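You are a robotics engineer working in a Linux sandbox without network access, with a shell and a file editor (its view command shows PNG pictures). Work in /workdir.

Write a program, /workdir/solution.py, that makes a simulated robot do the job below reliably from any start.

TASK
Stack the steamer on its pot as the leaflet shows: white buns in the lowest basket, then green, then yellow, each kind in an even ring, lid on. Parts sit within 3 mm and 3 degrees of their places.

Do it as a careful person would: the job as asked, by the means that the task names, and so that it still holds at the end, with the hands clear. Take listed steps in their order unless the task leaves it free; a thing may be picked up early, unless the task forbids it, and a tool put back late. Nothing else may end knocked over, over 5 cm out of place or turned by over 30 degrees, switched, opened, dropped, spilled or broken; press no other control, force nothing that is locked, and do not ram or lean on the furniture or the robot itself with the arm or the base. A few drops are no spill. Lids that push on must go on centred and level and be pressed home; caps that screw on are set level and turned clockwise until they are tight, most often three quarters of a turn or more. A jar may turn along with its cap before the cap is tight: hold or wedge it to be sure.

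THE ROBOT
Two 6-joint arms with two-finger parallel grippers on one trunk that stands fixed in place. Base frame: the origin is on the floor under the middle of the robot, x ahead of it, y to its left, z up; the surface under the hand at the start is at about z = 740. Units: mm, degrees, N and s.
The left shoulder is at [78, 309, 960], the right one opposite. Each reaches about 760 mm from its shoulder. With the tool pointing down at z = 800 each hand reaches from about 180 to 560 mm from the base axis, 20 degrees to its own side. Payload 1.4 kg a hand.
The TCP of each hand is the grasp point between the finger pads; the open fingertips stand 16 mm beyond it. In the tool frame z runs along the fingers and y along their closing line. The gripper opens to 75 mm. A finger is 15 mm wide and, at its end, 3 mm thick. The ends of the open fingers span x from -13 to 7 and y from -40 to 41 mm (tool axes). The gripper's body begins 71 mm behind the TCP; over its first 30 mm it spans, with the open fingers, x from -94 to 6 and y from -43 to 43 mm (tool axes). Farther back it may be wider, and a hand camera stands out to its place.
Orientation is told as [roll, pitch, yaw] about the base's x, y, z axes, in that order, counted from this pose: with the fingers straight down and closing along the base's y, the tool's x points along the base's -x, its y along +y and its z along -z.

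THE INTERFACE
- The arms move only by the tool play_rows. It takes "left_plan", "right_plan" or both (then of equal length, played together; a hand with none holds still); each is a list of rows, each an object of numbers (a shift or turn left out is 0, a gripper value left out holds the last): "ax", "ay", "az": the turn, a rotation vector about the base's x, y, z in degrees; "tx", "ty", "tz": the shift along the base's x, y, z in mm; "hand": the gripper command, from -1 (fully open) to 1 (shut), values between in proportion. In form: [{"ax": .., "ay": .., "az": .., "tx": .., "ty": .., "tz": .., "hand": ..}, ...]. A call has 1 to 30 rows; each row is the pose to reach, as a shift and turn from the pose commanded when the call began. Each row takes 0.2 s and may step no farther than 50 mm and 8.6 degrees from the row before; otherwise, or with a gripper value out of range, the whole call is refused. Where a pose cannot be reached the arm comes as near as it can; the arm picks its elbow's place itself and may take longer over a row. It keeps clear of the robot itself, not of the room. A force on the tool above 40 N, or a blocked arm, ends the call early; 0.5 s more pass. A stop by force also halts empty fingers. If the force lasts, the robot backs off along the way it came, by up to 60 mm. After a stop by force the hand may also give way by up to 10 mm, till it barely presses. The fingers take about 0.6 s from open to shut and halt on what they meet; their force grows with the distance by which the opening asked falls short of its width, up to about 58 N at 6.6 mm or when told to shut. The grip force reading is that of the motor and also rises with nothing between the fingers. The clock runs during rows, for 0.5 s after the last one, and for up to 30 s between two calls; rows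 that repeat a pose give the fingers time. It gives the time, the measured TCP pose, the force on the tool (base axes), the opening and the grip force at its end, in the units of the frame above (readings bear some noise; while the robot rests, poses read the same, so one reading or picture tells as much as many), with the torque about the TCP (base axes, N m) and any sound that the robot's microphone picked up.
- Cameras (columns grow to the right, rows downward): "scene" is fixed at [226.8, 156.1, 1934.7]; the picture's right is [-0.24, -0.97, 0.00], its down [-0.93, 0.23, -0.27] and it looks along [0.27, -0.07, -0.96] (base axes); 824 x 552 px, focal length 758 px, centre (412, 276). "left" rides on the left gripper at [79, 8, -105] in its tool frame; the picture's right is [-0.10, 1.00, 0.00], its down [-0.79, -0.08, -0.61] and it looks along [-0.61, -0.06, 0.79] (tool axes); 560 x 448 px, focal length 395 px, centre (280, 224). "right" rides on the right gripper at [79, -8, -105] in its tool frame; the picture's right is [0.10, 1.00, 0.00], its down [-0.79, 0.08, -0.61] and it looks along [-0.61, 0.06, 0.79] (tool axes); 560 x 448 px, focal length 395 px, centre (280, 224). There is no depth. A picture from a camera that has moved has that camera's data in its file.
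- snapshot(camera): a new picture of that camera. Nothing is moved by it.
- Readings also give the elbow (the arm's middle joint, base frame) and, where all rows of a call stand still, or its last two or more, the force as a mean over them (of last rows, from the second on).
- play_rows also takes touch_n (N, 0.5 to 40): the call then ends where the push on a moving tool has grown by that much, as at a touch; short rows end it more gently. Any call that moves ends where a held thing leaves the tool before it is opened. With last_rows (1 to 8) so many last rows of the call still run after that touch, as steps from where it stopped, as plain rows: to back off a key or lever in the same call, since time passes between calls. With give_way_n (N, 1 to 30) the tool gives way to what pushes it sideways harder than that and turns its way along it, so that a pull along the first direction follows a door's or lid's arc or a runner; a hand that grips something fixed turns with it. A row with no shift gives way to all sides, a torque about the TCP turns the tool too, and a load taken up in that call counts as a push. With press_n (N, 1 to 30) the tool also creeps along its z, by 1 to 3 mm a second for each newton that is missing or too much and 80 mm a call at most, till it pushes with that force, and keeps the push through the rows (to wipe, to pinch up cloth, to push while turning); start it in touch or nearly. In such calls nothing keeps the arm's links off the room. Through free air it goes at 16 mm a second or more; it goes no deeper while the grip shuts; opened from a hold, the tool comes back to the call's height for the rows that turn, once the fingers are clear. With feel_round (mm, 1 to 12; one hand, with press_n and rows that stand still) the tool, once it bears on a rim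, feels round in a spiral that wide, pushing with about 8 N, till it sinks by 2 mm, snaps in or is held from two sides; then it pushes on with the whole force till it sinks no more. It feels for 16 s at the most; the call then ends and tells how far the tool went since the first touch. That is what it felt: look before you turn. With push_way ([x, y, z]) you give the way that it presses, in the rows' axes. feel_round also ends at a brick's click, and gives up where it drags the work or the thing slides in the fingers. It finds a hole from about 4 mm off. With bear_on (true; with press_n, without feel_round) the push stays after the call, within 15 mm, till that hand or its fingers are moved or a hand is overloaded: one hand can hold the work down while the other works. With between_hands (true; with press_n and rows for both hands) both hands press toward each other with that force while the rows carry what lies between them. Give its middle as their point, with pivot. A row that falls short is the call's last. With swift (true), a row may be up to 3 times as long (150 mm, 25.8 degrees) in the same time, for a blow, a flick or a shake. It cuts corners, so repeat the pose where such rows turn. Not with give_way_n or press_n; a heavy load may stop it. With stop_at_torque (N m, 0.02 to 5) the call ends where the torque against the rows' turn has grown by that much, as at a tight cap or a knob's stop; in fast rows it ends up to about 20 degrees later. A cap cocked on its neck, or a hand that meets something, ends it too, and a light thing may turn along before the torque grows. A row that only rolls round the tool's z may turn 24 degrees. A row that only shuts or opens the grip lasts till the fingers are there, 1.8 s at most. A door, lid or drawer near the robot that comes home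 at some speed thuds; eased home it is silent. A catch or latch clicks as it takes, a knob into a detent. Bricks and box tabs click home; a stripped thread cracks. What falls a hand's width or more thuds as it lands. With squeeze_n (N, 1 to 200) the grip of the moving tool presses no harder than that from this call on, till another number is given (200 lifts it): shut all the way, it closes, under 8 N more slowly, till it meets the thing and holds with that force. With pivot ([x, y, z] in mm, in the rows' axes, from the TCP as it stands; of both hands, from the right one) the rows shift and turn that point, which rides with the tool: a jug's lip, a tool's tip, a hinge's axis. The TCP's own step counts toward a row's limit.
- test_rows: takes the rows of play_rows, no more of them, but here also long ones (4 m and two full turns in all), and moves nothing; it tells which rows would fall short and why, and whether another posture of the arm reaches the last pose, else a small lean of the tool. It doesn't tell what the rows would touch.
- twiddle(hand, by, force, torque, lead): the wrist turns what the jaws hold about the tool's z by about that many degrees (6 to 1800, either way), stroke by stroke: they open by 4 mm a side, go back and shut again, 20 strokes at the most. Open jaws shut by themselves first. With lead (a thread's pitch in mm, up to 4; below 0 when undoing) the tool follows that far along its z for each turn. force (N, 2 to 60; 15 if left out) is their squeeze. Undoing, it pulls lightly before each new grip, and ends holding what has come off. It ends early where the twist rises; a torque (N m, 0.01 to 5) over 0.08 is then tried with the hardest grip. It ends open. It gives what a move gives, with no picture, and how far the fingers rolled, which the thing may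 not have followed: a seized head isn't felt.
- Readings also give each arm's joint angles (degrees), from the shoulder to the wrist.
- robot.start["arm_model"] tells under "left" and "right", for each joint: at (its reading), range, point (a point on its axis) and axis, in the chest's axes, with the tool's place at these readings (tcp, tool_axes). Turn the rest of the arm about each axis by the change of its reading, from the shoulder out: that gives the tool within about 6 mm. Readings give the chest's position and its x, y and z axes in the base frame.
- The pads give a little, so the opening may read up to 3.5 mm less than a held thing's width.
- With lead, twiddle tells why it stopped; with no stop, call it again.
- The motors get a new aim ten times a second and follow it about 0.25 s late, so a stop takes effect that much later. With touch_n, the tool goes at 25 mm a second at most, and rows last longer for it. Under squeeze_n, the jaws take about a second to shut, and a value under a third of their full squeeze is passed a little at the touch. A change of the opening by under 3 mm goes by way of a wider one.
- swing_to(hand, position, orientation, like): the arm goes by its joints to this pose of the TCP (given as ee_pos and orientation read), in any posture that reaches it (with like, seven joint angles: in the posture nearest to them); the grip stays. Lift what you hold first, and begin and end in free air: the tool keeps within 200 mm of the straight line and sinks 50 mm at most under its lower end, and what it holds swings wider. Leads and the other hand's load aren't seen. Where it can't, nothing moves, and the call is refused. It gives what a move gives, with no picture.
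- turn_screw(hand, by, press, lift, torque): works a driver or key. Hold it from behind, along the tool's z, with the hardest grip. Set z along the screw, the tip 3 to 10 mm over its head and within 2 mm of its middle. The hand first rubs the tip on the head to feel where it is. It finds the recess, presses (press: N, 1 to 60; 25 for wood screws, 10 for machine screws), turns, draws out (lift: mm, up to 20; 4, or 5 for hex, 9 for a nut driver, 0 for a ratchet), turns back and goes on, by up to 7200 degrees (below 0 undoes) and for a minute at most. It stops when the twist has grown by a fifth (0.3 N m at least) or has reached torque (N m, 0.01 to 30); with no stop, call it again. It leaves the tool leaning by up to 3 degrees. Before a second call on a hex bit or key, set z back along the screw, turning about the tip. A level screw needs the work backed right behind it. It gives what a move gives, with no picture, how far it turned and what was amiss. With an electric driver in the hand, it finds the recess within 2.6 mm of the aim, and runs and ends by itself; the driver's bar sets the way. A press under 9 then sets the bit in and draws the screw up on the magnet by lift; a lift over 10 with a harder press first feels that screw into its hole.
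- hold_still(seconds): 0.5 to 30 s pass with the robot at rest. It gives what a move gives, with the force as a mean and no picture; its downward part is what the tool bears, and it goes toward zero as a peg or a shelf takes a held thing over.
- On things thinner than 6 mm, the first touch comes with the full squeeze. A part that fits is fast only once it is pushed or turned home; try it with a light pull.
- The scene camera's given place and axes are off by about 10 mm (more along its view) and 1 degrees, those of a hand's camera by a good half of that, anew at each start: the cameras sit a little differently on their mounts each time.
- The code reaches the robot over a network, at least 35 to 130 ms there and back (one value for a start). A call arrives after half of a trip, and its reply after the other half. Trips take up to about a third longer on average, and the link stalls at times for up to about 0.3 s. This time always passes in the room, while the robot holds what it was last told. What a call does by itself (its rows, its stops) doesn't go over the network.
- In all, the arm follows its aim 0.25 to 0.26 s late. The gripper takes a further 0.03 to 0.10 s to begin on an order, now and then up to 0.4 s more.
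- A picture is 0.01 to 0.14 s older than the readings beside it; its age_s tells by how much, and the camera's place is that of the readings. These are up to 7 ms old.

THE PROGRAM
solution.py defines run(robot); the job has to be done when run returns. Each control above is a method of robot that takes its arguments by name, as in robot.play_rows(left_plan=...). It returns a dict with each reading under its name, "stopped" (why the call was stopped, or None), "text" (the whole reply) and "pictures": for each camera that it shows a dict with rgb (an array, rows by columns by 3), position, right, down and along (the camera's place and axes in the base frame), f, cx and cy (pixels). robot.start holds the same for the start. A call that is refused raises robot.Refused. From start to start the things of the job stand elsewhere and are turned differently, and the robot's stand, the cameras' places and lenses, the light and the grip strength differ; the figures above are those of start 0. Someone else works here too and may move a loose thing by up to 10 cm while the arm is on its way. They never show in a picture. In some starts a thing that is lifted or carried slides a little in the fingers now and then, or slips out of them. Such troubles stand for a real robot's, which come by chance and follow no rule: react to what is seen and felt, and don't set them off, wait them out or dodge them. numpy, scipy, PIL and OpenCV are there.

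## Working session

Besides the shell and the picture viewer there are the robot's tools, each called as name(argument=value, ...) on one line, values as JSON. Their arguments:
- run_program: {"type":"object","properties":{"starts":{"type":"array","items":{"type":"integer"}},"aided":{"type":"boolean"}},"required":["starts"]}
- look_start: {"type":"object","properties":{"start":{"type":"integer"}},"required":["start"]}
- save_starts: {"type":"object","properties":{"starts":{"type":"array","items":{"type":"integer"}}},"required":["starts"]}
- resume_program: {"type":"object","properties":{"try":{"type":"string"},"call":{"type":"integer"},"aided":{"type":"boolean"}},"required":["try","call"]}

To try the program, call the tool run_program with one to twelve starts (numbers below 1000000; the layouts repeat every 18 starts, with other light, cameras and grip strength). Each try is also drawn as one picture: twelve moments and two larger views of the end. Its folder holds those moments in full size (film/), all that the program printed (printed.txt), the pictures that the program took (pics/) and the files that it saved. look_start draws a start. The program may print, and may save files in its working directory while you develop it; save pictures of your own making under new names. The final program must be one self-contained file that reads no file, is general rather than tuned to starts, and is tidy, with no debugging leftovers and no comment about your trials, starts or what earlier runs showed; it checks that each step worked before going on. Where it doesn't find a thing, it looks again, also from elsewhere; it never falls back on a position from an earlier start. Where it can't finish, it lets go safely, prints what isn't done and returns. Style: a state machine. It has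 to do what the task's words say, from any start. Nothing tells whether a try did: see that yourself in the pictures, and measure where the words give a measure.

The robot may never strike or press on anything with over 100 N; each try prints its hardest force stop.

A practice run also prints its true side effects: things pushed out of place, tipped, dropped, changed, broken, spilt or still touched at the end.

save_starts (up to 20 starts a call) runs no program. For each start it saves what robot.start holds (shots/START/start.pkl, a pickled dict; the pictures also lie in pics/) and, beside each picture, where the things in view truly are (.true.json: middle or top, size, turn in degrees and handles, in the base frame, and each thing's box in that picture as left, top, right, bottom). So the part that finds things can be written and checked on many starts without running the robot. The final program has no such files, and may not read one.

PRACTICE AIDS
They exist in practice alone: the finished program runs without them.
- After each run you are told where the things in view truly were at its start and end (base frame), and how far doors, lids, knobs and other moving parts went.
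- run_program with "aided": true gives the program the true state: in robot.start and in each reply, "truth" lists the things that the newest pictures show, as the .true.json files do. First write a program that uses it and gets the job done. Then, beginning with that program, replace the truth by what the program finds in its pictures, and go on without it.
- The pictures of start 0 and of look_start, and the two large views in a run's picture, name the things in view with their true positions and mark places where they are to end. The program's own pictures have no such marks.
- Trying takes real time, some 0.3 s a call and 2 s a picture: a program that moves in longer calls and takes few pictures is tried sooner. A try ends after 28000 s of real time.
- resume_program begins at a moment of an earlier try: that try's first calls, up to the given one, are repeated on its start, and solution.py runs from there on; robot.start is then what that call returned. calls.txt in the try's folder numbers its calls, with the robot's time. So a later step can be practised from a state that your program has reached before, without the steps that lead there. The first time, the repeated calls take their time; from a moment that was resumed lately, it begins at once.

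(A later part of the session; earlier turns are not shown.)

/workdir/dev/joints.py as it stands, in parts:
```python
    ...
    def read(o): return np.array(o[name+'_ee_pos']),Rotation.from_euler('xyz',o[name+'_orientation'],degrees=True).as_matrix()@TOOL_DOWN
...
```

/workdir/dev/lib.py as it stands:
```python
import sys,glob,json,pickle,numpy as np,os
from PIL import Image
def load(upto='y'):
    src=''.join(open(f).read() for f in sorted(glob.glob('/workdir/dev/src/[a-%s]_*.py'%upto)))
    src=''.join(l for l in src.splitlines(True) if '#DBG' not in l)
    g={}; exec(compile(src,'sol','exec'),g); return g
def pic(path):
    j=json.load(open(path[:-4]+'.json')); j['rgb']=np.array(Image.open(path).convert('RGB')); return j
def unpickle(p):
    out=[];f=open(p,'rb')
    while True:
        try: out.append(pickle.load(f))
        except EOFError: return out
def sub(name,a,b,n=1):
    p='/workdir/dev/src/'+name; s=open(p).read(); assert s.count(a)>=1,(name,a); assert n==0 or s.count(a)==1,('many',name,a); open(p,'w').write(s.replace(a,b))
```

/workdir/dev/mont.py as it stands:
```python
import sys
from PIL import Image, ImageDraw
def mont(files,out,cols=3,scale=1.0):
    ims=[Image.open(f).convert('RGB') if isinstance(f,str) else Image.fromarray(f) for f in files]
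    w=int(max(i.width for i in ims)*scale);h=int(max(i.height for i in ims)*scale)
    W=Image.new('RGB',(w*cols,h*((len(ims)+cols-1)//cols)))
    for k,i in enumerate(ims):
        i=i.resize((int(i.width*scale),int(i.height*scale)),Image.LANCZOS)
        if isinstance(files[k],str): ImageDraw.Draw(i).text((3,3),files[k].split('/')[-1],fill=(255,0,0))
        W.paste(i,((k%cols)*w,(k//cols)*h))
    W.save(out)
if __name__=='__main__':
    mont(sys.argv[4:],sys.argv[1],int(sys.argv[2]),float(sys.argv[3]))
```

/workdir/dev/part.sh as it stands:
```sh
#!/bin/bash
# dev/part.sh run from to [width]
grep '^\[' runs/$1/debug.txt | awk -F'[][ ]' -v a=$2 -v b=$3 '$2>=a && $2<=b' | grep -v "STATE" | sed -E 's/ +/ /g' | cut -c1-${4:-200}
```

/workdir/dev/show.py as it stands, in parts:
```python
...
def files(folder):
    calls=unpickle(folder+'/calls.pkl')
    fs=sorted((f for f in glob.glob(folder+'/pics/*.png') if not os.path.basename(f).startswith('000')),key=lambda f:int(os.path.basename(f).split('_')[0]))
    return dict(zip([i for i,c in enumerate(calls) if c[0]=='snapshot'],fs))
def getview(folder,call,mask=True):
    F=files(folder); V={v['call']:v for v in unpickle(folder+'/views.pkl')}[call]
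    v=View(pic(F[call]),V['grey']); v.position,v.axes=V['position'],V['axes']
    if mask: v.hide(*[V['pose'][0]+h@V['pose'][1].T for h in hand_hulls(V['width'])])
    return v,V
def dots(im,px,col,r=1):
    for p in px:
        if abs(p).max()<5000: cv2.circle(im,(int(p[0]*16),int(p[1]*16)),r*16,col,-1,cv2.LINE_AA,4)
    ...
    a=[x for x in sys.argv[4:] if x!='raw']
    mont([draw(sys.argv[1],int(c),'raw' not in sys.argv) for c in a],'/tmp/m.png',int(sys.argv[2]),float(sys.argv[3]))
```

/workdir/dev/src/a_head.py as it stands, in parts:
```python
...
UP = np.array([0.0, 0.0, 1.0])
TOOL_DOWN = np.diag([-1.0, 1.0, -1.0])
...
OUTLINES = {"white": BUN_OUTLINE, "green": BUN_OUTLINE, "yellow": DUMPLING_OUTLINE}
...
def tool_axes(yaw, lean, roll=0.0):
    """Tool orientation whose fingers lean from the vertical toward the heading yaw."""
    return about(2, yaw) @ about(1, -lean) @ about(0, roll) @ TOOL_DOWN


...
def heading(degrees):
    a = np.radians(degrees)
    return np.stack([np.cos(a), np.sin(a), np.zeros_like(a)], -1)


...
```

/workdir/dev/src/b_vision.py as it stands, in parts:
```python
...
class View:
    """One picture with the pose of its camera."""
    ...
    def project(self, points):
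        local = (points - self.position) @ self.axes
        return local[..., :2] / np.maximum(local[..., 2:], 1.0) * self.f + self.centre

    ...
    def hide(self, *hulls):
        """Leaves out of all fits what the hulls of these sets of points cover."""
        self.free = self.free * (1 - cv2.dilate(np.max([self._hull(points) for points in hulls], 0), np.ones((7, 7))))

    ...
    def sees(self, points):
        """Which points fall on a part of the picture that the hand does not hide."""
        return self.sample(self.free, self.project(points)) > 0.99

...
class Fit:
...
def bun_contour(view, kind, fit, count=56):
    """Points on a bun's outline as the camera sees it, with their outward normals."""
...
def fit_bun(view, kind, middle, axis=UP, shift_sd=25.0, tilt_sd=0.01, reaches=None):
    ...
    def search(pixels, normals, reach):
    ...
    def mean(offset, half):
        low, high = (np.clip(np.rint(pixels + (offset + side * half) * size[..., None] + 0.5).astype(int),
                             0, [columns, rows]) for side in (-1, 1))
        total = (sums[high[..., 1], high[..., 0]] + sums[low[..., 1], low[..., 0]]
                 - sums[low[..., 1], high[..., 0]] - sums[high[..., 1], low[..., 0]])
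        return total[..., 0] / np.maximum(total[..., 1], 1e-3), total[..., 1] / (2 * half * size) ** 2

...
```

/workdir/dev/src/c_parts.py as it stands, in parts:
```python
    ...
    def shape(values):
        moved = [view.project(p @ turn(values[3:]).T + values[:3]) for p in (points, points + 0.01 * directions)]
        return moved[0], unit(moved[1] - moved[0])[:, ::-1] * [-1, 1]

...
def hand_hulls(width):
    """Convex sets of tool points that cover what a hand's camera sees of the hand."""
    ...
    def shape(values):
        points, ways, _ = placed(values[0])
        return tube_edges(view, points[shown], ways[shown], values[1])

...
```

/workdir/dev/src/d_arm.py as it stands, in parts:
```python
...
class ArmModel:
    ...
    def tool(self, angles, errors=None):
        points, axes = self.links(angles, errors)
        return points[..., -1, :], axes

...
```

```bash
cd /workdir; dev/part.sh 013_start20 82 131 230 | cut -c1-230 | head -90
```

```text
[82 132 37] look left [458. 218. 944.] (-80 -8 12) jump [-0.3 0.5 -0.1] [-0.1 0. 0. ] bggggww
[82 132 37] truth ('b', [473.0, 234.0, 862.0, -92.0], [2.7, -3.1, -0.6], -0.9) ('w', [444.0, 258.0, 832.0, -132.0], [2.3, -2.4, -0.4])
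[82 132 37] CHECK white [[0.4, 1.0, 0.3]]
[82 132 38] CHOSEN left white [597.1 36.1 753.3] tool (-12 40 -7) goal [443.7 209.8 831.4] None
[85 140 39] look left [593. 39. 808.] (-12 40 -7) jump [ 0.3 -0. 0.1] [-0. -0.1 0.1] ww
[86 142 39] slide [ -2.1 -0.2 -26.6] [ 0.1 0.4 -0. ] err [-0.2 0.6 -1.4] lag [-1.2 -1.1 -5.1]
[87 142 39] slide [ 0.1 -0.6 -10.6] [-0. 0.2 -0.2] err [-1. 0.7 -1. ] lag [-0.2 -1.7 -4.1]
[88 143 39] slide [ 1. -0.7 -7. ] [-0. -0.1 -0.2] err [ 0.3 -2.1 -0.5] lag [-0.6 0.4 -3.7]
[89 144 39] slide [-0.3 1.6 0.3] [ 0.1 -0.1 0.2] err [-0.5 -0.8 -1.7] lag [ 0.1 0.7 -2.1]
[90 144 39] slide [0.4 0.6 1.2] [ 0. -0.2 0.1] err [-0.5 -1.2 -1.8] lag [ 0.4 1.7 -0.8]
[91 145 39] slide [0.3 0.9 1.3] [0.1 0.1 0.1] err [-1.1 0.3 -1.2] lag [ 1.4 1.1 -0. ]
[92 146 39] slide [ 0.9 -0.2 0.9] [-0.2 -0.4 0.1] err [ 1.1 1.1 -0.1] lag [ 0.1 0.1 -0.3]
[93 147 39] slide [-0.8 -0.8 0. ] [-0.1 -0.1 -0. ] err [ 0.8 -0.3 -0.6] lag [-0.5 0.7 0.3]
[93 147 39] before grip [591.6 38.5 761.2] (-12 40 -7) w 49.6 0.0 F [2.4, -1.0, -0.9] lag [-0.5 0.7 0.3]
[94 149 39] gripped [591.4 38.2 761.2] (-12 40 -7) w 32.4 13.0 F [0.3, -1.3, -0.3] lag [-0.3 1. 0.3] ('held', [597.0, 35.8, 753.4])
[95 150 39] slide [ 0.2 0.1 40. ] [-0. -0. -0.] err [-2.5 1.1 -4.7] lag [ 2.3 -0. 5. ]
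[95 150 39] set-down yaw 282.0 clear 1.4 tool (-90 40 -7)
[97 155 39] hold white [0.5 0. 9.8] fit [ 0.7 -0.6 9.7] 0.45 0.68
[97 155 40] look left [445. 215. 894.] (-91 40 -6) jump [ 0.7 0.3 -0.4] [ 0. -0.2 -0. ] bwg
[97 155 40] truth ('b', [473.0, 234.0, 862.0, -92.0], [2.6, -3.1, -0.5], -0.9)
[98 157 41] slide [ -0.5 0.4 -26.6] [-0.4 0.7 0.1] err [ 1.2 0.2 -1. ] lag [-0.9 0.2 -0.8]
[99 158 41] slide [ -1.3 -0.3 -17.5] [-0.1 -0.1 0.2] err [-0.2 1.3 -0.2] lag [-0.6 -1. -0.6]
[100 159 41] slide [ 0.2 -1.3 -7.8] [-0.1 -0.1 0.1] err [-0.3 0.6 -0.3] lag [-0.3 -1.6 -0.3]
[101 160 41] slide [ 0.2 -0.4 0.2] [ 0.2 -0. -0.2] err [-0.2 -0.2 0. ] lag [-0.2 -1.3 -0.4]
[101 160 41] set down [444.7 215.5 840.3] (-90 40 -7) w 32.4 12.9 F [-1.7, -0.1, 0.0] lag [-0.2 -1.3 -0.4] [-0.2 -0.2 0. ] ('held', [443.5, 209.6, 832.5])
[102 160 41] released [445. 215.8 840.3] (-90 40 -7) w 39.9 0.1 F [-6.7, -2.2, -0.6] lag [-0.5 -1.6 -0.4] ('held', [443.8, 209.9, 832.5])
[103 161 41] slide [-0.2 -0.3 12. ] [ 0.1 0.1 -0.1] err [-0.6 -0.5 -6.5] lag [ 0.2 -1.1 6.1]
[104 163 41] slide [ 1. 0.6 47.5] [ 0.1 -0.4 0.1] err [-0.3 -1.3 2. ] lag [0.5 0.2 4.1]
[107 167 42] look left [480. 234. 949.] (-110 -1 0) jump [0.4 1.4 0.5] [-0.1 0.1 0.1] byyygggwww
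[107 167 42] truth ('b', [473.0, 233.0, 862.0, -92.0], [3.1, -1.5, -0.5], -0.9) ('w', [443.0, 257.0, 832.0, -132.0], [3.2, -1.6, -0.3]) ('w', [440.0, 210.0, 832.0, -31.0], [2.3, -2.0, -0.5])
[107 167 42] CHECK white [[-0.2, 0.1, 0.2], [-1.9, -2.5, -0.0]]
[107 167 43] CHOSEN left white [442.3 208. 831.5] tool (42 5 7) goal [444.2 210.5 831.5] None
[110 177 44] look left [442. 204. 898.] (42 5 7) jump [-0.3 -1.8 -0.4] [-0.3 0. -0.1] bbww
[110 177 44] truth ('b', [473.0, 233.0, 862.0, -92.0], [3.1, -1.6, -0.5], -0.8) ('w', [440.0, 210.0, 832.0, -31.0], [2.4, -1.7, 0.1]) ('w', [443.0, 257.0, 832.0, -132.0], [3.2, -1.6, 0.1])
[111 179 44] slide [ -0.1 3.2 -29.7] [0.5 0.2 0.5] err [-0.3 -0.5 -1.6] lag [ 0. 1.4 -2.6]
[112 180 44] slide [ 0.2 0.5 -16.8] [ 0.1 0.1 -0. ] err [ 0.2 0.1 -0.9] lag [-0.1 1.4 -1.7]
[113 181 44] slide [-0.2 -0.1 -7.1] [-0.1 -0.1 -0.1] err [ 1. -0.2 0.1] lag [-1.1 1.6 -1.9]
[114 182 44] slide [-0.8 0.2 -0.1] [-0. -0.1 -0.2] err [-0.6 0. -2.5] lag [-0.2 1.5 0.6]
[115 182 44] slide [ 0.5 -0. 1.8] [-0.3 -0.2 -0. ] err [-0.8 1. -2.6] lag [0.6 0.6 2.6]
[116 183 44] slide [ 0.7 -0.7 1.9] [-0.1 -0.1 -0.2] err [-0.7 0.6 -1.7] lag [1. 0.2 3.6]
[117 184 44] slide [ 0.5 -0.4 1.2] [-0.1 -0.1 -0.1] err [-0.1 0.8 -0.7] lag [ 1. -0.4 3.9]
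[117 184 44] before grip [442.5 207.5 840.9] (42 5 7) w 42.1 0.2 F [-2.5, 1.0, -0.9] lag [ 1. -0.4 3.9]
[118 185 44] gripped [442.4 206.8 842.3] (42 5 7) w 31.8 8.8 F [-0.8, -0.1, 0.0] lag [1.1 0.3 2.5] ('held', [442.3, 208.4, 832.1])
[119 187 44] slide [ 0.4 0. 53. ] [ 0. 0. -0.] err [-0.5 -0.1 -1.7] lag [1.6 0.4 4.1]
[119 187 44] set-down yaw 288.0 clear 6.3 tool (48 5 7)
[121 188 44] hold white [-0.1 0. 10.3] fit [1.1 0.9 8.1] 0.69 0.64
[121 188 45] look left [444. 209. 895.] (47 5 7) jump [ 0. -0.3 0.2] [ 0. -0.1 -0.1] bbl
[121 188 45] truth ('b', [473.0, 233.0, 862.0, -92.0], [3.1, -1.6, -0.5], -0.8)
[122 190 45] slide [ 0.5 -0.9 -26.2] [-0. 0.2 0.4] err [1.1 0.2 1.1] lag [-0.9 -0.9 -1.3]
[123 191 45] slide [ -1.3 -0.2 -19.6] [-0.1 0.1 0.2] err [ 0.2 -0.3 1.4] lag [-1.2 -0.6 -2.6]
[124 192 45] slide [-0.3 0.3 -9.4] [-0.2 -0.1 -0. ] err [0.3 0.7 0.1] lag [-1.4 -1.3 -2.7]
[125 193 45] slide [-0.2 -0.5 -0.1] [ 0.1 0. -0.2] err [-0.1 0.1 -0.4] lag [-1.3 -1.3 -2.3]
[125 193 45] set down [444.9 208.4 841.9] (48 5 7) w 31.8 9.1 F [2.1, -0.6, 2.3] lag [-1.3 -1.3 -2.3] [-0.1 0.1 -0.4] ('held', [444.1, 210.5, 832.1])
[126 193 45] released [444.3 208.3 841.1] (48 5 7) w 39.6 0.0 F [-0.9, 0.1, -0.1] lag [-0.7 -1.2 -1.6] ('held', [443.5, 210.4, 831.3])
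[127 195 45] slide [ 0.7 0.1 12.7] [-0.1 -0.2 -0. ] err [-2. 0. -6.5] lag [ 1.4 -1.2 4.8]
[128 196 45] slide [ 2.5 0. 47.4] [-0.2 -0.8 -0.2] err [ 0.8 -0.2 0. ] lag [ 0.6 -0.9 4.8]
[131 199 46] look left [460. 257. 942.] (50 -8 -11) jump [-0.5 -0.3 -0.4] [-0. 0.1 -0.1] bbww
[131 199 46] truth ('b', [473.0, 233.0, 862.0, -92.0], [3.2, -1.7, -0.5], -0.8) ('w', [443.0, 257.0, 832.0, -132.0], [3.3, -1.5, 0.1]) ('w', [441.0, 213.0, 832.0, -26.0], [2.8, -2.3, -0.4])
[131 199 46] CHECK white [[-0.1, 0.4, 0.7], [-0.5, 0.4, 0.2]]
[131 199 47] CHOSEN left white [ 437.5 -288.2 753.1] tool (-72 53 7) goal [489.8 266.9 831.5] None
```

```bash
cd /workdir; cat > dev/place.py <<'EOF'
"""python3 dev/place.py run... : bun placements: where it ended against where the hand believed it held it"""
import sys; sys.path.insert(0,'/workdir/dev')
from show import *
import re
np.set_printoptions(precision=1,suppress=True,linewidth=200)
def nums(s): return np.array([float(x) for x in re.findall(r'-?\d+\.?\d*',s)])
for run in sys.argv[1:]:
    F='runs/'+run; VV=unpickle(F+'/views.pkl'); L=open(F+'/debug.txt').read().splitlines()
    print(run)
    hold=None
    for i,l in enumerate(L):
        if ' CHOSEN' in l: chosen=l; hold=None
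        if '  hold white' in l or '  hold green' in l or '  hold yellow' in l: hold=l
        if ' gripped ' in l: gr=l
        if ' set down ' in l: sd=l
        if ' released ' in l and 'basket' not in chosen and 'lid' not in chosen:
            call=int(l[1:].split()[0]); kind=chosen.split('CHOSEN')[1].split()[1]
            held=nums(sd.split('held')[1]); rel=nums(l.split('held')[1]); tool=nums(re.search(r'\((.*?)\)',sd).group(1))
            nxt=[V for V in VV if V['call']>call]
            if len(nxt)<2: continue
            T=[t for t in nxt[1]['things'] if t[0]==kind]
            if not T: continue
            t=min(T,key=lambda t:np.linalg.norm(t[1]-held))
            R=tool_axes(*tool); d=t[1]-held
            fw=heading(tool[0]); sidew=np.cross(UP,fw)
            h=hold.split('hold')[1] if hold else ''
            hn=nums(h)
            print(call,kind[0],tool,'err fw %.1f side %.1f z %.1f'%(d@fw,d@sidew,d[2]),'| shift fw %.1f side %.1f z %.1f'%((rel-held)@fw,(rel-held)@sidew,(rel-held)[2]),'| hold',hn[:3],'fit-hold',hn[3:6]-hn[:3],hn[6:].round(2).tolist(),'w',re.search(r' w (\S+)',gr).group(1))
EOF
python3 dev/place.py 012_start7 013_start19 013_start20 013_start26 011_start6 011_start4 011_start11
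```

```text
012_start7
111 w [-33.  10.  -0.] err fw 0.0 side -0.2 z -0.7 | shift fw -1.0 side 0.1 z -2.1 | hold [0.6 0.  7.5] fit-hold [ 0.3  0.3 -0.9] [0.69, 0.62] w 31.9
135 w [ 99. -10.   7.] err fw 1.1 side -1.1 z -0.5 | shift fw 0.0 side 0.0 z -0.6 | hold [-1.5  0.  14.9] fit-hold [0.8 0.6 0.2] [0.64, 0.68] w 30.7
160 w [48. 48.  0.] err fw 0.2 side -0.0 z -0.1 | shift fw 0.7 side -0.3 z -0.2 | hold [-3.5  0.   7.7] fit-hold [-0.5 -0.8  0.8] [0.3, 0.59] w 32.2
185 w [-48.  45.   0.] err fw -0.8 side -0.1 z -0.7 | shift fw -0.1 side 0.1 z -0.1 | hold [-2.4  0.   8.6] fit-hold [ 0.4 -0.4  0.5] [0.48, 0.61] w 32.4
211 w [41. 15. -0.] err fw 147.4 side 37.6 z 76.2 | shift fw 0.2 side 0.5 z 1.7 | hold [-1.7  0.   6.1] fit-hold [-0.1  0.1 -0.9] [1.0, 0.66] w 32.5
232 w [30. 40.  0.] err fw 1.6 side 0.4 z -0.1 | shift fw 1.5 side 0.2 z 1.1 | hold [-1.4  0.   8.5] fit-hold [-0.4  0.3 -0.3] [0.5, 0.59] w 32.4
283 g [-33.  10.  -0.] err fw 0.9 side -1.6 z -0.6 | shift fw -0.3 side -0.3 z -0.4 | hold [0.8 0.  9.9] fit-hold [ 0.3 -0.3  0.5] [0.74, 0.68] w 32.1
304 g [45. 10. -0.] err fw 187.8 side 47.0 z 120.4 | shift fw 0.2 side 0.4 z -1.0 | hold [-0.3  0.   6.2] fit-hold [ 2.4 -0.1 -1.6] [0.97, 0.62] w 31.9
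326 g [12.  4. -7.] err fw 2.9 side 1.4 z 0.7 | shift fw 0.6 side 0.7 z 0.3 | hold [-0.8  0.   7.1] fit-hold [ 0.3 -0.6 -0.5] [0.72, 0.64] w 31.9
357 g [27. 15. -7.] err fw -0.2 side -0.9 z 0.2 | shift fw -0.5 side 0.0 z -0.1 | hold [-0.9  0.   9.3] fit-hold [ 1.8 -0.4 -2.9] [1.0, 0.64] w 31.8
381 g [48. 53. -0.] err fw 0.9 side -0.5 z -1.3 | shift fw -0.6 side 0.0 z -0.7 | hold [-1.3  0.   9.6] fit-hold [-1.7  0.2  0.1] [0.71, 0.61] w 32.5
403 g [42. 35.  0.] err fw 146.9 side 33.0 z 121.5 | shift fw 0.4 side -0.3 z 0.3 | hold [-3.2  0.   6.5] fit-hold [ 0.3 -0.6 -0.1] [0.97, 0.59] w 32.4
420 g [-48.  45.   0.] err fw 1.0 side -1.6 z -1.3 | shift fw -0.2 side -0.4 z -1.6 | hold [-1.4  0.   8.3] fit-hold [0.  0.  0.6] [0.7, 0.59] w 31.9
446 g [27. 45.  0.] err fw 132.2 side 69.5 z 121.0 | shift fw 2.1 side 0.3 z 1.3 | hold [-3.   0.   8.3] fit-hold [-0.9  0.2  1.3] [0.76, 0.61] w 32.5
470 g [-24.  45.  -0.] err fw 0.4 side 0.4 z -0.4 | shift fw 0.0 side 0.0 z 0.1 | hold [-2.7  0.   7.9] fit-hold [ 0.1 -0.2  0.5] [0.61, 0.59] w 31.6
530 y [ 3. 20.  0.] err fw -0.7 side -0.7 z -0.6 | shift fw -0.1 side 0.0 z -0.2 | hold [-0.2  0.  11.5] fit-hold [ 1.5 -0.2  0. ] [0.46, 0.62] w 29.8
552 y [60. 50.  0.] err fw -1.2 side -0.3 z -0.7 | shift fw -0.8 side -0.5 z -1.4 | hold [-0.8  0.  10. ] fit-hold [-3.6 -0.4  0.5] [0.75, 0.43] w 30.4
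578 y [-63.  45.   0.] err fw -0.9 side -0.6 z -1.0 | shift fw -0.0 side -0.2 z 0.1 | hold [ 0.7  0.  11.9] fit-hold [-1.7  0.2  1. ] [0.8, 0.54] w 30.1
605 y [ 3. 30.  0.] err fw 1.1 side 1.2 z 1.6 | shift fw -0.8 side 1.1 z 0.0 | hold [ 1.4  0.  12.2] fit-hold [ 0.1 -0.2 -1.1] [0.64, 0.59] w 29.9
013_start19
102 w [-30. -10.  -7.] err fw -0.1 side 1.2 z -0.7 | shift fw -0.2 side 0.5 z -0.9 | hold [ 0.2  0.  10.8] fit-hold [ 0.5 -0.7 -2.5] [0.75, 0.64] w 32.0
135 w [-99.  45.  -7.] err fw 0.9 side -0.9 z -0.8 | shift fw 0.1 side -0.2 z -0.1 | hold [-0.   0.  10.1] fit-hold [ 0.1 -0.6  0.2] [0.78, 0.68] w 32.2
157 w [48. 40.  0.] err fw 1.6 side 0.4 z -0.6 | shift fw 0.0 side 0.3 z -0.7 | hold [-2.3  0.   8.7] fit-hold [ 0.2  0.  -0.3] [0.53, 0.59] w 32.1
013_start20
77 w [-39.   5.   0.] err fw 0.1 side 0.5 z -1.5 | shift fw 0.2 side 0.3 z -0.6 | hold [-0.2  0.   6.2] fit-hold [ 0.6  0.1 -0.8] [0.68, 0.61] w 32.6
102 w [-90.  40.  -7.] err fw 1.6 side -1.2 z -1.0 | shift fw -0.3 side 0.3 z 0.0 | hold [0.5 0.  9.8] fit-hold [ 0.2 -0.6 -0.1] [0.45, 0.68] w 32.4
126 w [48.  5.  7.] err fw -0.1 side 0.3 z -0.5 | shift fw -0.5 side 0.4 z -0.8 | hold [-0.1  0.  10.3] fit-hold [ 1.2  0.9 -2.2] [0.69, 0.64] w 31.8
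155 w [39. 53.  7.] err fw 1.0 side 1.6 z -0.8 | shift fw -0.8 side 1.9 z -1.1 | hold [ 0.3  0.  10. ] fit-hold [-0.1  2.7 -0.6] [0.39, 0.7] w 32.2
183 w [44. 40.  8.] err fw -1.0 side 0.4 z -0.7 | shift fw 0.2 side 0.1 z 0.1 | hold [-1.1  0.  10.3] fit-hold [ 0.5  0.8 -0.6] [0.49, 0.66] w 31.8
209 w [81.  5. -7.] err fw 3.1 side -0.4 z -1.0 | shift fw 0.2 side 0.4 z -1.4 | hold [0.4 0.  8.7] fit-hold [ 1.2 -0.8  0.1] [0.61, 0.66] w 31.8
233 w [51. 40. -1.] err fw 1.4 side 0.6 z -0.4 | shift fw -0.4 side -0.3 z -0.1 | hold [-1.9  0.   8.1] fit-hold [ 0.9 -0.  -1.3] [0.51, 0.59] w 31.8
265 w [-54.  40.   0.] err fw 0.8 side -0.9 z -0.6 | shift fw -0.2 side -1.0 z -0.6 | hold [-2.7  0.   9.2] fit-hold [ 0.6  0.1 -0.1] [0.48, 0.59] w 32.0
297 w [45. 40.  7.] err fw 0.9 side 1.5 z -0.7 | shift fw -0.1 side 0.1 z -0.1 | hold [-0.7  0.  10.6] fit-hold [ 2.   0.5 -1.4] [0.71, 0.64] w 32.3
525 w [48. 40.  8.] err fw 1.5 side 1.0 z -0.7 | shift fw 0.0 side 0.0 z -0.1 | hold [-0.2  0.   9.5] fit-hold [ 1.7  0.5 -0.1] [0.51, 0.73] w 32.4
013_start26
76 w [-30.  -5.   7.] err fw 0.2 side -0.2 z -0.5 | shift fw 0.1 side 0.3 z -0.1 | hold [0.1 0.  7.8] fit-hold [ 1.1  0.8 -1.6] [0.73, 0.66] w 31.9
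98 w [45. 15.  7.] err fw 0.4 side 0.2 z -1.0 | shift fw 1.1 side 0.8 z -1.1 | hold [ 0.6  0.  10.2] fit-hold [ 1.4  1.2 -0.7] [0.7, 0.71] w 32.2
125 w [57. 41.  0.] err fw 1.9 side 0.7 z -0.5 | shift fw -0.3 side 0.4 z 0.2 | hold [-0.5  0.   7.3] fit-hold [ 1.1  0.2 -0.2] [0.54, 0.62] w 32.3
148 w [51. 40.  7.] err fw -0.6 side 0.4 z -0.3 | shift fw -0.1 side -0.2 z 0.2 | hold [-1.1  0.   9.3] fit-hold [ 0.5  0.7 -0.2] [0.47, 0.64] w 31.7
011_start6
134 w [-36.   5.  -0.] err fw 0.9 side 0.2 z -1.4 | shift fw -0.0 side -0.1 z 0.1 | hold [-1.3  0.   4.9] fit-hold [ 2.4 -0.1 -1.4] [0.54, 0.59] w 31.9
158 w [42. 10. -0.] err fw 0.8 side -0.5 z -1.3 | shift fw -0.2 side 0.3 z -0.6 | hold [-1.3  0.   5.6] fit-hold [ 0.9  0.5 -1.7] [0.68, 0.61] w 32.5
187 w [45. 45.  0.] err fw -0.3 side 0.5 z -1.5 | shift fw -0.1 side -0.1 z -0.2 | hold [-2.5  0.   8.4] fit-hold [ 1.1 -1.9  0.2] [0.45, 0.68] w 31.6
212 w [-54.  40.   0.] err fw 0.2 side -2.4 z -0.8 | shift fw 0.4 side -0.0 z 0.1 | hold [-1.6  0.   8.5] fit-hold [ 1.3  0.1 -0.1] [0.43, 0.62] w 31.9
231 w [-51.  40.   0.] err fw 0.6 side -0.7 z -0.1 | shift fw 0.1 side -1.2 z -0.3 | hold [-2.6  0.   8.5] fit-hold [ 0.8  0.1 -0.9] [0.55, 0.59] w 32.7
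257 w [ 0. 30. -0.] err fw 1.1 side -0.5 z -1.0 | shift fw -2.2 side -0.9 z -1.1 | hold [-1.1  0.   7.9] fit-hold [ 0.9  0.1 -1.7] [0.59, 0.59] w 32.3
415 g [-36.  10.  -0.] err fw -0.1 side 0.7 z -0.4 | shift fw -0.7 side 0.3 z -0.1 | hold [ 1.4  0.  11.1] fit-hold [-0.7 -0.7 -0.2] [0.76, 0.66] w 32.1
441 g [63. 51. -0.] err fw 203.4 side 31.2 z 119.4 | shift fw -0.0 side 0.3 z 0.0 | hold [3.1 0.  9.8] fit-hold [-0.7 -0.4  3.1] [0.55, 0.75] w 31.7
460 g [36. 10.  0.] err fw 2.0 side 0.6 z -1.2 | shift fw 0.4 side 0.3 z 0.2 | hold [-1.9  0.   7.4] fit-hold [ 1.6  0.1 -2.3] [0.97, 0.59] w 32.1
484 g [24. 10. -7.] err fw 0.6 side -0.7 z -1.7 | shift fw 0.7 side 0.3 z -0.4 | hold [-0.9  0.   7.7] fit-hold [ 2.1 -0.5 -2.6] [0.91, 0.62] w 31.6
505 g [45. 48.  0.] err fw -1.3 side 0.4 z -0.0 | shift fw -0.4 side 0.3 z -0.9 | hold [-2.3  0.   7.9] fit-hold [-1.6  0.1  2.6] [0.52, 0.59] w 32.0
529 g [-48.  45.   0.] err fw 0.0 side 1.5 z -0.8 | shift fw -0.6 side 0.4 z -0.9 | hold [-4.4  0.   8.6] fit-hold [-1.  -0.9  1. ] [0.68, 0.61] w 32.2
549 g [-33.  45.  -0.] err fw 0.7 side -0.7 z -0.6 | shift fw 0.0 side -0.8 z 0.3 | hold [-0.3  0.   7.9] fit-hold [ 0.2 -0.4  0.7] [0.64, 0.64] w 32.4
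602 y [-0. 15.  0.] err fw 0.4 side -1.1 z -1.1 | shift fw 0.6 side -0.6 z -0.3 | hold [ 1.4  0.  13. ] fit-hold [-0.2  0.  -1.1] [0.77, 0.62] w 29.7
630 y [60. 51.  0.] err fw -1.0 side 0.6 z 0.1 | shift fw -0.1 side 0.3 z -0.3 | hold [ 3.6  0.  12.2] fit-hold [-0.5 -0.3  0.2] [0.8, 0.62] w 29.8
655 y [-66.  45.   0.] err fw 0.4 side 0.2 z -1.0 | shift fw 0.2 side 0.5 z 0.2 | hold [ 1.2  0.  11.4] fit-hold [-0.1  0.4  0.1] [0.73, 0.54] w 30.2
678 y [-0. 30.  0.] err fw -0.8 side -0.8 z -0.2 | shift fw 0.9 side -0.2 z 0.7 | hold [ 0.5  0.  11.3] fit-hold [-0.9 -0.2 -0.3] [0.63, 0.59] w 30.3
011_start4
122 w [-45.  -0.  -7.] err fw 0.1 side -0.5 z -1.1 | shift fw 1.1 side 0.2 z -1.5 | hold [-1.  0. 10.] fit-hold [ 0.7 -0.6 -1. ] [0.87, 0.64] w 31.7
144 w [-120.   48.   -1.] err fw -0.5 side -0.0 z -0.5 | shift fw -0.1 side -0.3 z -1.8 | hold [-2.2  0.   8.7] fit-hold [1.4 2.9 1.9] [0.46, 0.71] w 31.8
168 w [45. 46.  0.] err fw 1.4 side -0.4 z -0.3 | shift fw 1.7 side 0.1 z -1.2 | hold [-2.9  0.   7.9] fit-hold [ 0.6 -1.8  0.2] [0.31, 0.64] w 32.2
188 w [-63.  40.   0.] err fw -0.1 side 0.3 z -0.6 | shift fw -0.1 side 0.4 z -0.2 | hold [0.4 0.  8.4] fit-hold [0.6 0.3 2.7] [0.18, 0.7] w 31.6
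212 w [45. 45.  1.] err fw 0.6 side -0.8 z -0.3 | shift fw 0.8 side -0.4 z -0.1 | hold [-0.4  0.   7.8] fit-hold [ 0.  -1.   0.3] [0.38, 0.59] w 32.3
011_start11
69 w [-48. -10.   7.] err fw -0.1 side 0.6 z -1.2 | shift fw -0.4 side 0.4 z -0.5 | hold [-0.   0.   9.2] fit-hold [-0.1  0.8 -0.1] [0.74, 0.62] w 31.3
93 w [-102.   50.   -7.] err fw -0.9 side -0.0 z -0.6 | shift fw -0.1 side 0.2 z -0.8 | hold [-2.3  0.  11.9] fit-hold [ 1.2  0.1 -0.5] [0.45, 0.68] w 31.8
117 w [54. 40. -0.] err fw 0.8 side -0.1 z -0.2 | shift fw 0.4 side 0.2 z -0.1 | hold [-0.9  0.   8.2] fit-hold [ 0.3  0.5 -1.2] [0.51, 0.59] w 32.4
140 w [-51.  45.  -0.] err fw 0.1 side -0.3 z -1.2 | shift fw -2.2 side -1.7 z -2.5 | hold [-1.7  0.   9.2] fit-hold [-0.2  0.8  0.6] [0.81, 0.59] w 32.2
159 w [-0. 29.  1.] err fw 1.1 side 0.5 z -0.9 | shift fw 0.4 side -0.5 z -0.4 | hold [-1.6  0.   7.6] fit-hold [ 0.4  0.1 -0.6] [0.72, 0.64] w 32.7
218 g [-39.  10.   0.] err fw -0.1 side -0.7 z -1.5 | shift fw -0.1 side 0.1 z 0.0 | hold [1.  0.  9.1] fit-hold [-0.7  0.2 -0.3] [0.67, 0.64] w 32.2
242 g [-96.  45.  -7.] err fw -0.4 side -0.3 z -0.6 | shift fw 0.2 side -0.8 z -1.3 | hold [-1.   0.   9.7] fit-hold [-0.1 -0.3 -1.6] [0.49, 0.66] w 32.0
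267 g [48. 40.  0.] err fw 0.1 side -0.3 z -0.8 | shift fw 0.1 side 0.2 z 0.0 | hold [-3.3  0.   8.8] fit-hold [-0.4  0.2 -0.6] [0.91, 0.57] w 31.8
294 g [-57.  40.  -1.] err fw 0.3 side -0.6 z -0.4 | shift fw 1.4 side 1.4 z 1.1 | hold [-0.7  0.  10.4] fit-hold [-0.3 -0.2  1. ] [0.67, 0.7] w 32.2
314 g [-15.  26.   8.] err fw 0.1 side -1.6 z -0.8 | shift fw -0.3 side -0.2 z -1.1 | hold [ 2.8  0.  10.7] fit-hold [-1.7  0.9 -0.9] [0.7, 0.71] w 31.9
603 y [-3. 15.  0.] err fw -0.2 side 0.8 z -1.4 | shift fw -0.8 side 0.9 z -1.1 | hold [-0.9  0.   9.4] fit-hold [-0.5 -0.1  1.7] [0.58, 0.62] w 30.4
628 y [54. 45.  0.] err fw 0.1 side -0.7 z 0.3 | shift fw 0.1 side 0.1 z 0.0 | hold [ 1.   0.  10.9] fit-hold [-1.2  0.4  1.6] [0.77, 0.54] w 29.6
```

```bash
cd /workdir; cat > dev/t14.py <<'EOF'
import sys; sys.path.insert(0,'/workdir/dev')
from show import *
np.set_printoptions(precision=1,suppress=True,linewidth=200)
F='runs/'+sys.argv[1]; ims=[]
for V in unpickle(F+'/views.pkl'):
    H=V['hold']
    if H and H['kind'] in OUTLINES:
        v,V=getview(F,V['call']); v.position,v.axes=V['mount']
        f=fit_bun(v,H['kind'],H['middle'],H['axes'][:,2],4.0)
        im=v.rgb.astype(np.uint8).copy()
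        c=v.project(H['middle']).astype(int); S=3
        x0,y0=max(c[0]-80,0),max(c[1]-85,0)
        im=cv2.resize(im[y0:y0+160,x0:x0+160],None,fx=S,fy=S,interpolation=cv2.INTER_CUBIC)
        P=bun_contour(v,H['kind'],f,56)[0]; px=v.project(P); ok=v.sees(P)
        dots(im,(px[ok]-[x0,y0]+.5)*S-.5,(255,0,0),1)
        cv2.putText(im,'%d %.2f'%(V['call'],f.support),(5,20),0,0.7,(255,0,0),2)
        ims.append(cv2.copyMakeBorder(im,0,480-im.shape[0],0,480-im.shape[1],0))
a=int(sys.argv[2])
mont(ims[a:a+9],'/tmp/m.png',3,1.0)
EOF
python3 dev/t14.py 013_start20 0
```

```text
(no output)
```

View /tmp/m.png

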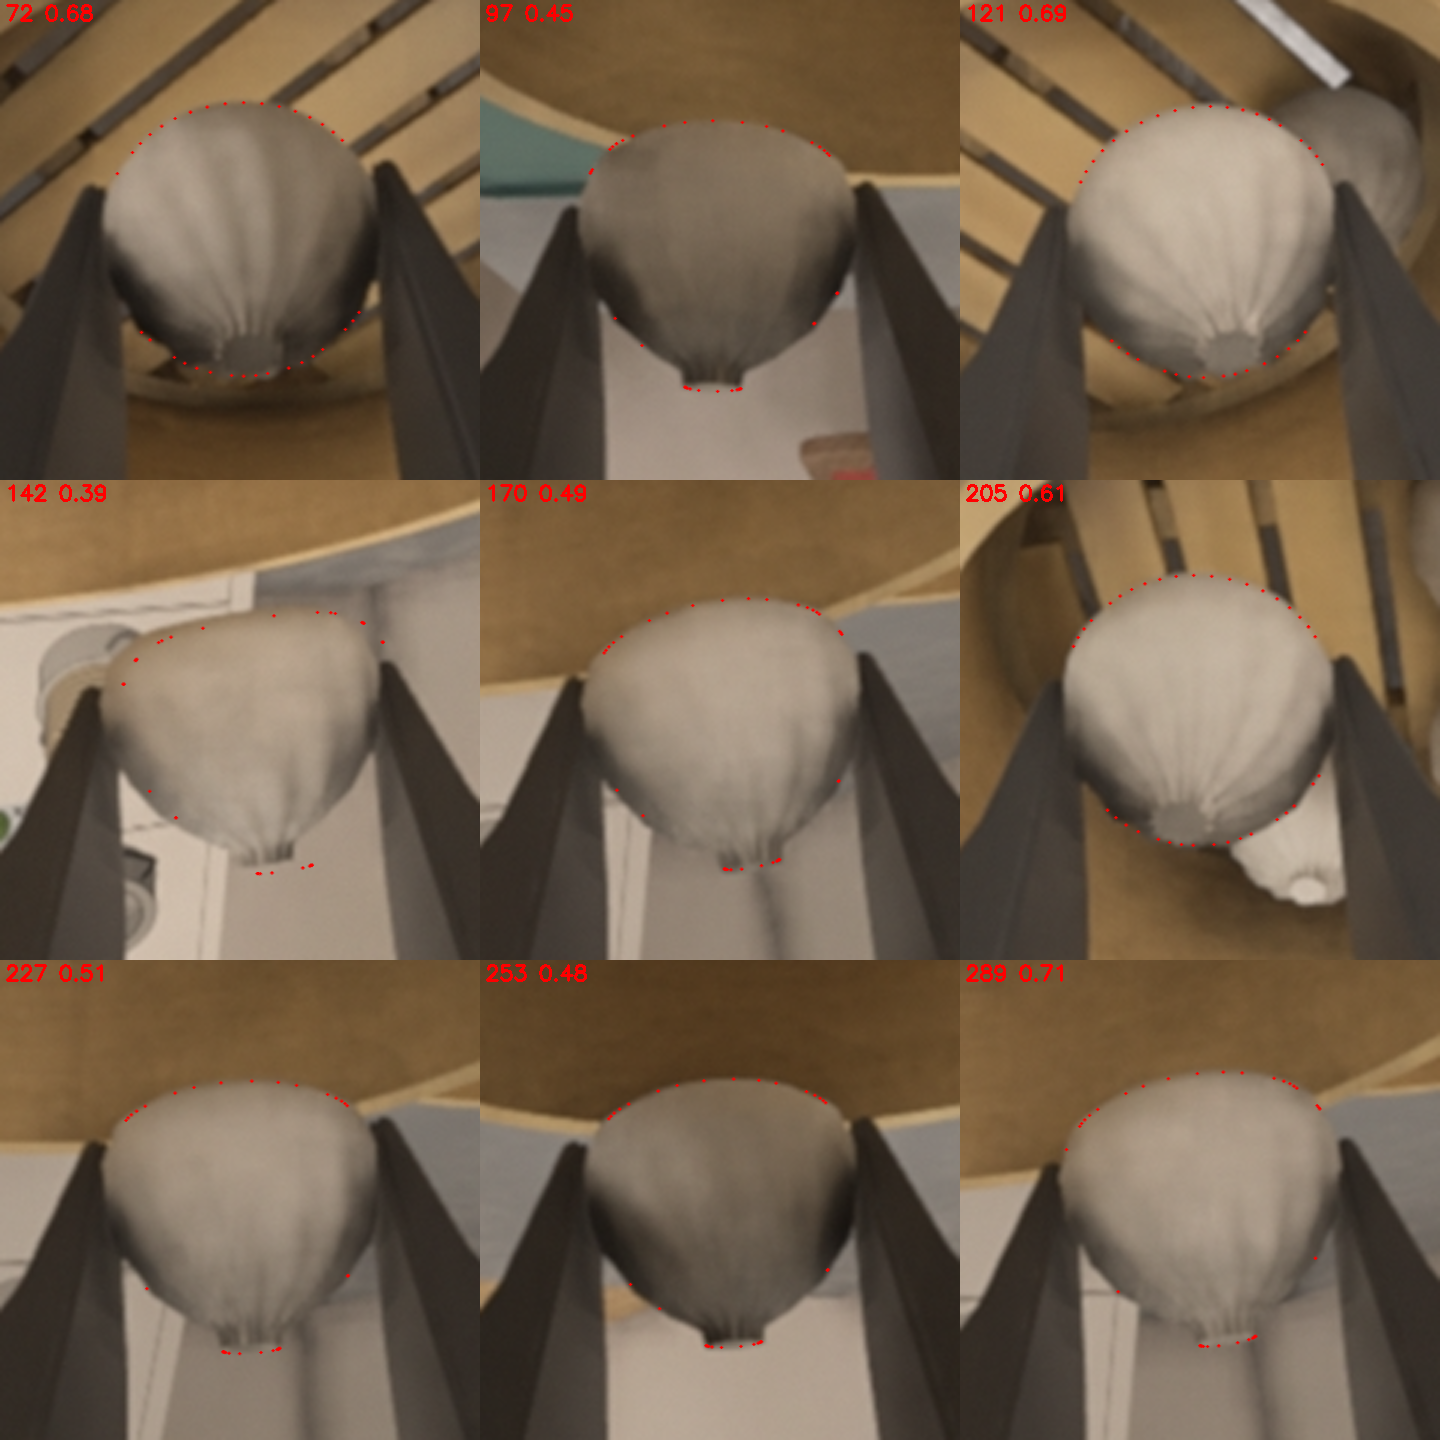

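```bash
cd /workdir; cat > dev/mkplace.py <<'EOF'
import sys; sys.path.insert(0,'/workdir/dev')
from show import *
import re
def nums(s): return np.array([float(x) for x in re.findall(r'-?\d+\.?\d*',s)])
D=[]
for run in sys.argv[1:]:
    F='runs/'+run; VV=unpickle(F+'/views.pkl'); L=open(F+'/debug.txt').read().splitlines(); FF=files(F)
    for i,l in enumerate(L):
        if ' CHOSEN' in l: chosen=l
        if ' set down ' in l: sd=l
        if ' released ' in l and 'basket' not in chosen and 'lid' not in chosen and 'left' in chosen:
            call=int(l[1:].split()[0]); kind=chosen.split('CHOSEN')[1].split()[1]
            held=nums(sd.split('held')[1]); rel=nums(l.split('held')[1]); tool=nums(re.search(r'\((.*?)\)',sd).group(1)); p=nums(sd.split('set down')[1])[:3]
            nxt=[V for V in VV if V['call']>call]; prev=[V for V in VV if V['call']<call][-1]
            if len(nxt)<2 or held[2]<800 or not prev['hold']: continue
            T=[t for t in nxt[1]['things'] if t[0]==kind]
            t=min(T,key=lambda t:np.linalg.norm(t[1]-held))
            top1=[t for t in nxt[1]['things'] if t[4]][0]; top0=[t for t in nxt[0]['things'] if t[4]][0]
            final=t[1]-top1[1]+top0[1]
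            if np.linalg.norm(final-held)>8: continue
            D.append(dict(run=run,call=prev['call'],kind=kind,file=FF[prev['call']],V={k:v for k,v in prev.items() if k not in('truth','things')},p=p,tool=tool,held=held,shift=rel-held,final=final))
pickle.dump(D,open('/tmp/place.pkl','wb')); print(len(D))
EOF
python3 dev/mkplace.py 012_start7 013_start19 013_start20 013_start26 011_start6 011_start4 011_start11
cat > dev/t15.py <<'EOF'
import sys; sys.path.insert(0,'/workdir/dev')
from show import *
np.set_printoptions(precision=2,suppress=True,linewidth=200)
D=pickle.load(open('/tmp/place.pkl','rb'))
for d in D:
    V=d['V']; v=View(pic(d['file']),V['grey']); v.position,v.axes=V['mount']; v.hide(*hand_hulls(V['width'])); d['v']=v
    d['R']=tool_axes(*d['tool']); d['fw']=heading(d['tool'][0]); d['side']=np.cross(UP,d['fw'])
def score(name,est,show=False):
    E=[]
    for d in D:
        m=est(d); e=d['final']-d['p']-d['R']@m; E.append([e@d['fw'],e@d['side'],e[2]])
        if show: print(d['run'],d['call'],d['kind'],d['tool'],np.array(E[-1]))
    E=np.array(E); low=np.array([d['tool'][1]<25 for d in D]); K=np.array([d['kind'] for d in D])
    print('%-28s'%name,'rms',np.sqrt((E[:,:2]**2).sum(1).mean()).round(2),'max',np.hypot(*E[:,:2].T).max().round(1),'low mean',E[low].mean(0),'sd',E[low].std(0),'high mean',E[~low].mean(0),'sd',E[~low].std(0),'fw by kind',[E[K==k,0].mean().round(1) for k in OUTLINES])
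    return E
if __name__=='__main__':
    E=score('as run',lambda d:(d['held']-d['p'])@d['R'])
    S=np.array([[d['shift']@d['fw'],d['shift']@d['side']] for d in D]); print('slope on shift',[(np.polyfit(S[:,k],E[:,k],1)) for k in (0,1)])
    roll=np.array([d['tool'][2] for d in D]); print('side on roll',np.polyfit(roll,E[:,1],1))
    E=score('prior',lambda d:d['V']['hold']['middle']); print('side on roll',np.polyfit(roll,E[:,1],1))
    for d in D: d['fit']=fit_bun(d['v'],d['kind'],d['V']['hold']['middle'],d['V']['hold']['axes'][:,2],4.0)
    E=score('fit',lambda d:d['fit'].origin); print('side on roll',np.polyfit(roll,E[:,1],1))
EOF
python3 dev/t15.py
```

```text
65
as run                       rms 1.56 max 4.4 low mean [ 0.68 -0.06 -0.9 ] sd [1.22 0.96 0.55] high mean [ 0.39 -0.09 -0.51] sd [1.05 0.97 0.53] fw by kind [np.float64(0.7), np.float64(0.5), np.float64(-0.3)]
slope on shift [array([0.28, 0.5 ]), array([ 0.76, -0.13])]
side on roll [ 0.05 -0.09]
prior                        rms 1.52 max 4.3 low mean [ 0.45 -0.08 -0.7 ] sd [1.15 1.1  0.63] high mean [ 0.54 -0.05 -0.44] sd [0.92 0.98 0.71] fw by kind [np.float64(0.4), np.float64(0.8), np.float64(0.4)]
side on roll [ 0.12 -0.07]
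fit                          rms 1.91 max 4.7 low mean [ 1.29 -0.13 -1.57] sd [1.35 0.97 0.97] high mean [ 0.51 -0.1  -0.42] sd [1.35 1.07 0.82] fw by kind [np.float64(1.1), np.float64(0.7), np.float64(-0.3)]
side on roll [ 0.03 -0.11]
```

```bash
cd /workdir; cat > dev/t16.py <<'EOF'
import sys; sys.path.insert(0,'/workdir/dev')
from show import *
np.set_printoptions(precision=2,suppress=True,linewidth=200)
A=[];B=[]
for run in ('012_start7','013_start20','013_start26'):
    C=unpickle('runs/'+run+'/calls.pkl'); st=C[0][2]
    def pose(o): return np.array(o['left_ee_pos']),Rotation.from_euler('xyz',o['left_orientation'],degrees=True).as_matrix()@TOOL_DOWN
    p,R=pose(st); mount=(np.array(st['pictures']['left']['position'])-p)@R
    for a,b in zip(C[1:],C[2:]):
        if a[0]=='play_rows' and 'left_plan' in a[1]:
            p,R=pose(a[2]); last=a[1]['left_plan']
            if b[0]=='snapshot' and b[1]['camera']=='left': A.append(np.array(b[2]['pictures']['left']['position'])-p-R@mount)
            if b[0]=='play_rows' and 'left_plan' in b[1] and 'hand' in b[1]['left_plan'][0] and len(last)==1 and 'tx' in last[0]:
                d=np.array([last[0][k] for k in('tx','ty','tz')]); B.append(np.r_[b[1]['left_plan'][0]['hand'],pose(b[2])[0]-p,d,np.array(b[2]['left_joint angles'])-a[2]['left_joint angles']])
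A=np.array(A);B=np.array(B)
print(len(A),A.mean(0),A.std(0),np.percentile(np.linalg.norm(A,axis=1),[50,90,99]))
print(B[np.argsort(B[:,0])][:, :])
EOF
python3 dev/t16.py | head -90
```

```text
385 [-0.21  0.01  0.03] [0.3  0.32 0.24] [0.46 0.77 1.12]
[[-1.   0.   0.  ...  0.   0.1  0.1]
 [-1.   0.   0.  ...  0.   0.   0. ]
 [-1.   0.1  0.  ...  0.   0.   0. ]
 ...
 [ 1.  -0.3 -0.8 ... -0.6 -0.3  0. ]
 [ 1.  -0.6  0.5 ...  0.1 -0.1  0.1]
 [ 1.   0.6  0.5 ...  0.6  0.7  0. ]]
```

```bash
cd /workdir; sed -i 's/^print(B\[np.argsort.*/np.set_printoptions(threshold=100000); print(B[np.argsort(B[:,0])][:, :][(np.sort(B[:,0])>-0.1)\&(np.sort(B[:,0])<0)])/' dev/t16.py; python3 dev/t16.py | head -60
```

```text
385 [-0.21  0.01  0.03] [0.3  0.32 0.24] [0.46 0.77 1.12]
[[-0.07  0.    0.2  -0.1  -0.36  1.14 -0.05  0.    0.    0.    0.    0.   -0.1   0.  ]
 [-0.07 -0.8   0.6  -2.1  -0.51 -1.12 -0.41  0.    0.    0.    0.6  -0.5   0.    0.  ]
 [-0.07 -0.4  -0.1  -0.4  -0.59 -0.04 -2.72  0.   -0.1   0.    0.3  -0.1   0.    0.  ]
 [-0.07 -0.8   1.2  -0.1  -0.31 -0.2   1.54 -0.1   0.    0.    0.    0.2   0.    0.  ]
 [-0.07 -0.2  -0.1   0.1   0.56 -0.87  0.79 -0.1   0.    0.    0.    0.   -0.1   0.  ]
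 [-0.07  0.3   0.1  -0.6   0.07 -1.07 -0.25 -0.1   0.    0.    0.1  -0.3   0.    0.  ]
 [-0.07  0.3   0.3   0.    0.22 -0.45  0.22 -0.1   0.    0.    0.   -0.1  -0.1  -0.1 ]
 [-0.07  0.1   0.2   0.1  -0.03 -0.91 -0.02  0.    0.    0.    0.    0.    0.    0.  ]
 [-0.07 -1.8   0.9  -1.1  -0.03  0.97  0.2   0.    0.1   0.    0.    0.8  -0.1   0.1 ]
 [-0.07 -0.6  -0.1  -0.7  -0.22 -0.48 -0.05  0.    0.1   0.   -0.1   0.1   0.1  -0.1 ]
 [-0.07  1.2   0.8   1.1   0.29 -0.15  0.73  0.    0.1   0.   -0.4   0.3   0.4   0.2 ]
 [-0.07 -0.5  -0.2  -0.1  -0.27  0.67  0.05  0.    0.1   0.    0.    0.    0.    0.  ]
 [-0.07 -0.4  -0.4  -0.7   0.39 -0.74 -6.88  0.    0.    0.    0.2  -0.2   0.   -0.1 ]
 [-0.07  0.    0.    0.1   0.87 -0.65  0.   -0.1   0.    0.    0.    0.    0.    0.  ]
 [-0.07 -0.3  -0.1  -1.6   0.69 -0.67 -8.05  0.    0.1   0.    0.    0.    0.    0.  ]
 [-0.07  0.4   0.8   0.3  -0.    0.4   1.42 -0.1   0.    0.    0.    0.    0.    0.  ]
 [-0.07 -0.1   0.   -0.2  -0.66  0.2  -6.92  0.    0.    0.    0.    0.    0.    0.  ]
 [-0.07  0.7   0.3  -0.1   0.55 -0.19  0.57  0.    0.    0.    0.   -0.1   0.   -0.1 ]
 [-0.07  0.    0.   -0.7  -0.7   0.89  0.32  0.    0.1   0.   -0.1   0.1  -0.1  -0.1 ]
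 [-0.07  0.   -0.5  -0.1  -0.3  -0.59 -0.49  0.1   0.    0.    0.    0.    0.1   0.2 ]
 [-0.07 -0.1   0.   -0.1  -0.42 -0.5   0.52  0.    0.    0.    0.    0.    0.    0.  ]
 [-0.07  0.2   0.2  -0.1   0.11 -0.83  0.38  0.1   0.    0.    0.    0.    0.1  -0.1 ]
 [-0.07  0.1   1.4  -1.    0.42  0.76 -0.36 -0.2   0.    0.    0.2  -0.4   0.   -0.3 ]
 [-0.07 -0.5  -0.1   0.1  -0.6  -0.06  0.13  0.1   0.1   0.    0.    0.2   0.2   0.  ]
 [-0.07 -0.9  -0.4  -0.6   0.39 -0.23  0.56  0.1   0.1   0.    0.    0.2   0.    0.  ]
 [-0.07  0.    0.   -0.1  -0.37  0.28  0.19  0.    0.    0.    0.    0.    0.    0.  ]
 [-0.07 -0.4   0.3  -1.4  -0.05 -1.58 -8.77 -0.1   0.2   0.    0.    0.    0.    0.  ]
 [-0.07  0.   -1.   -1.4  -0.12  0.67  1.11  0.1   0.    0.    0.3  -0.3   0.   -0.1 ]
 [-0.07  0.   -0.2   0.1   0.38 -0.34  0.45  0.1   0.    0.    0.    0.    0.2   0.  ]]
```

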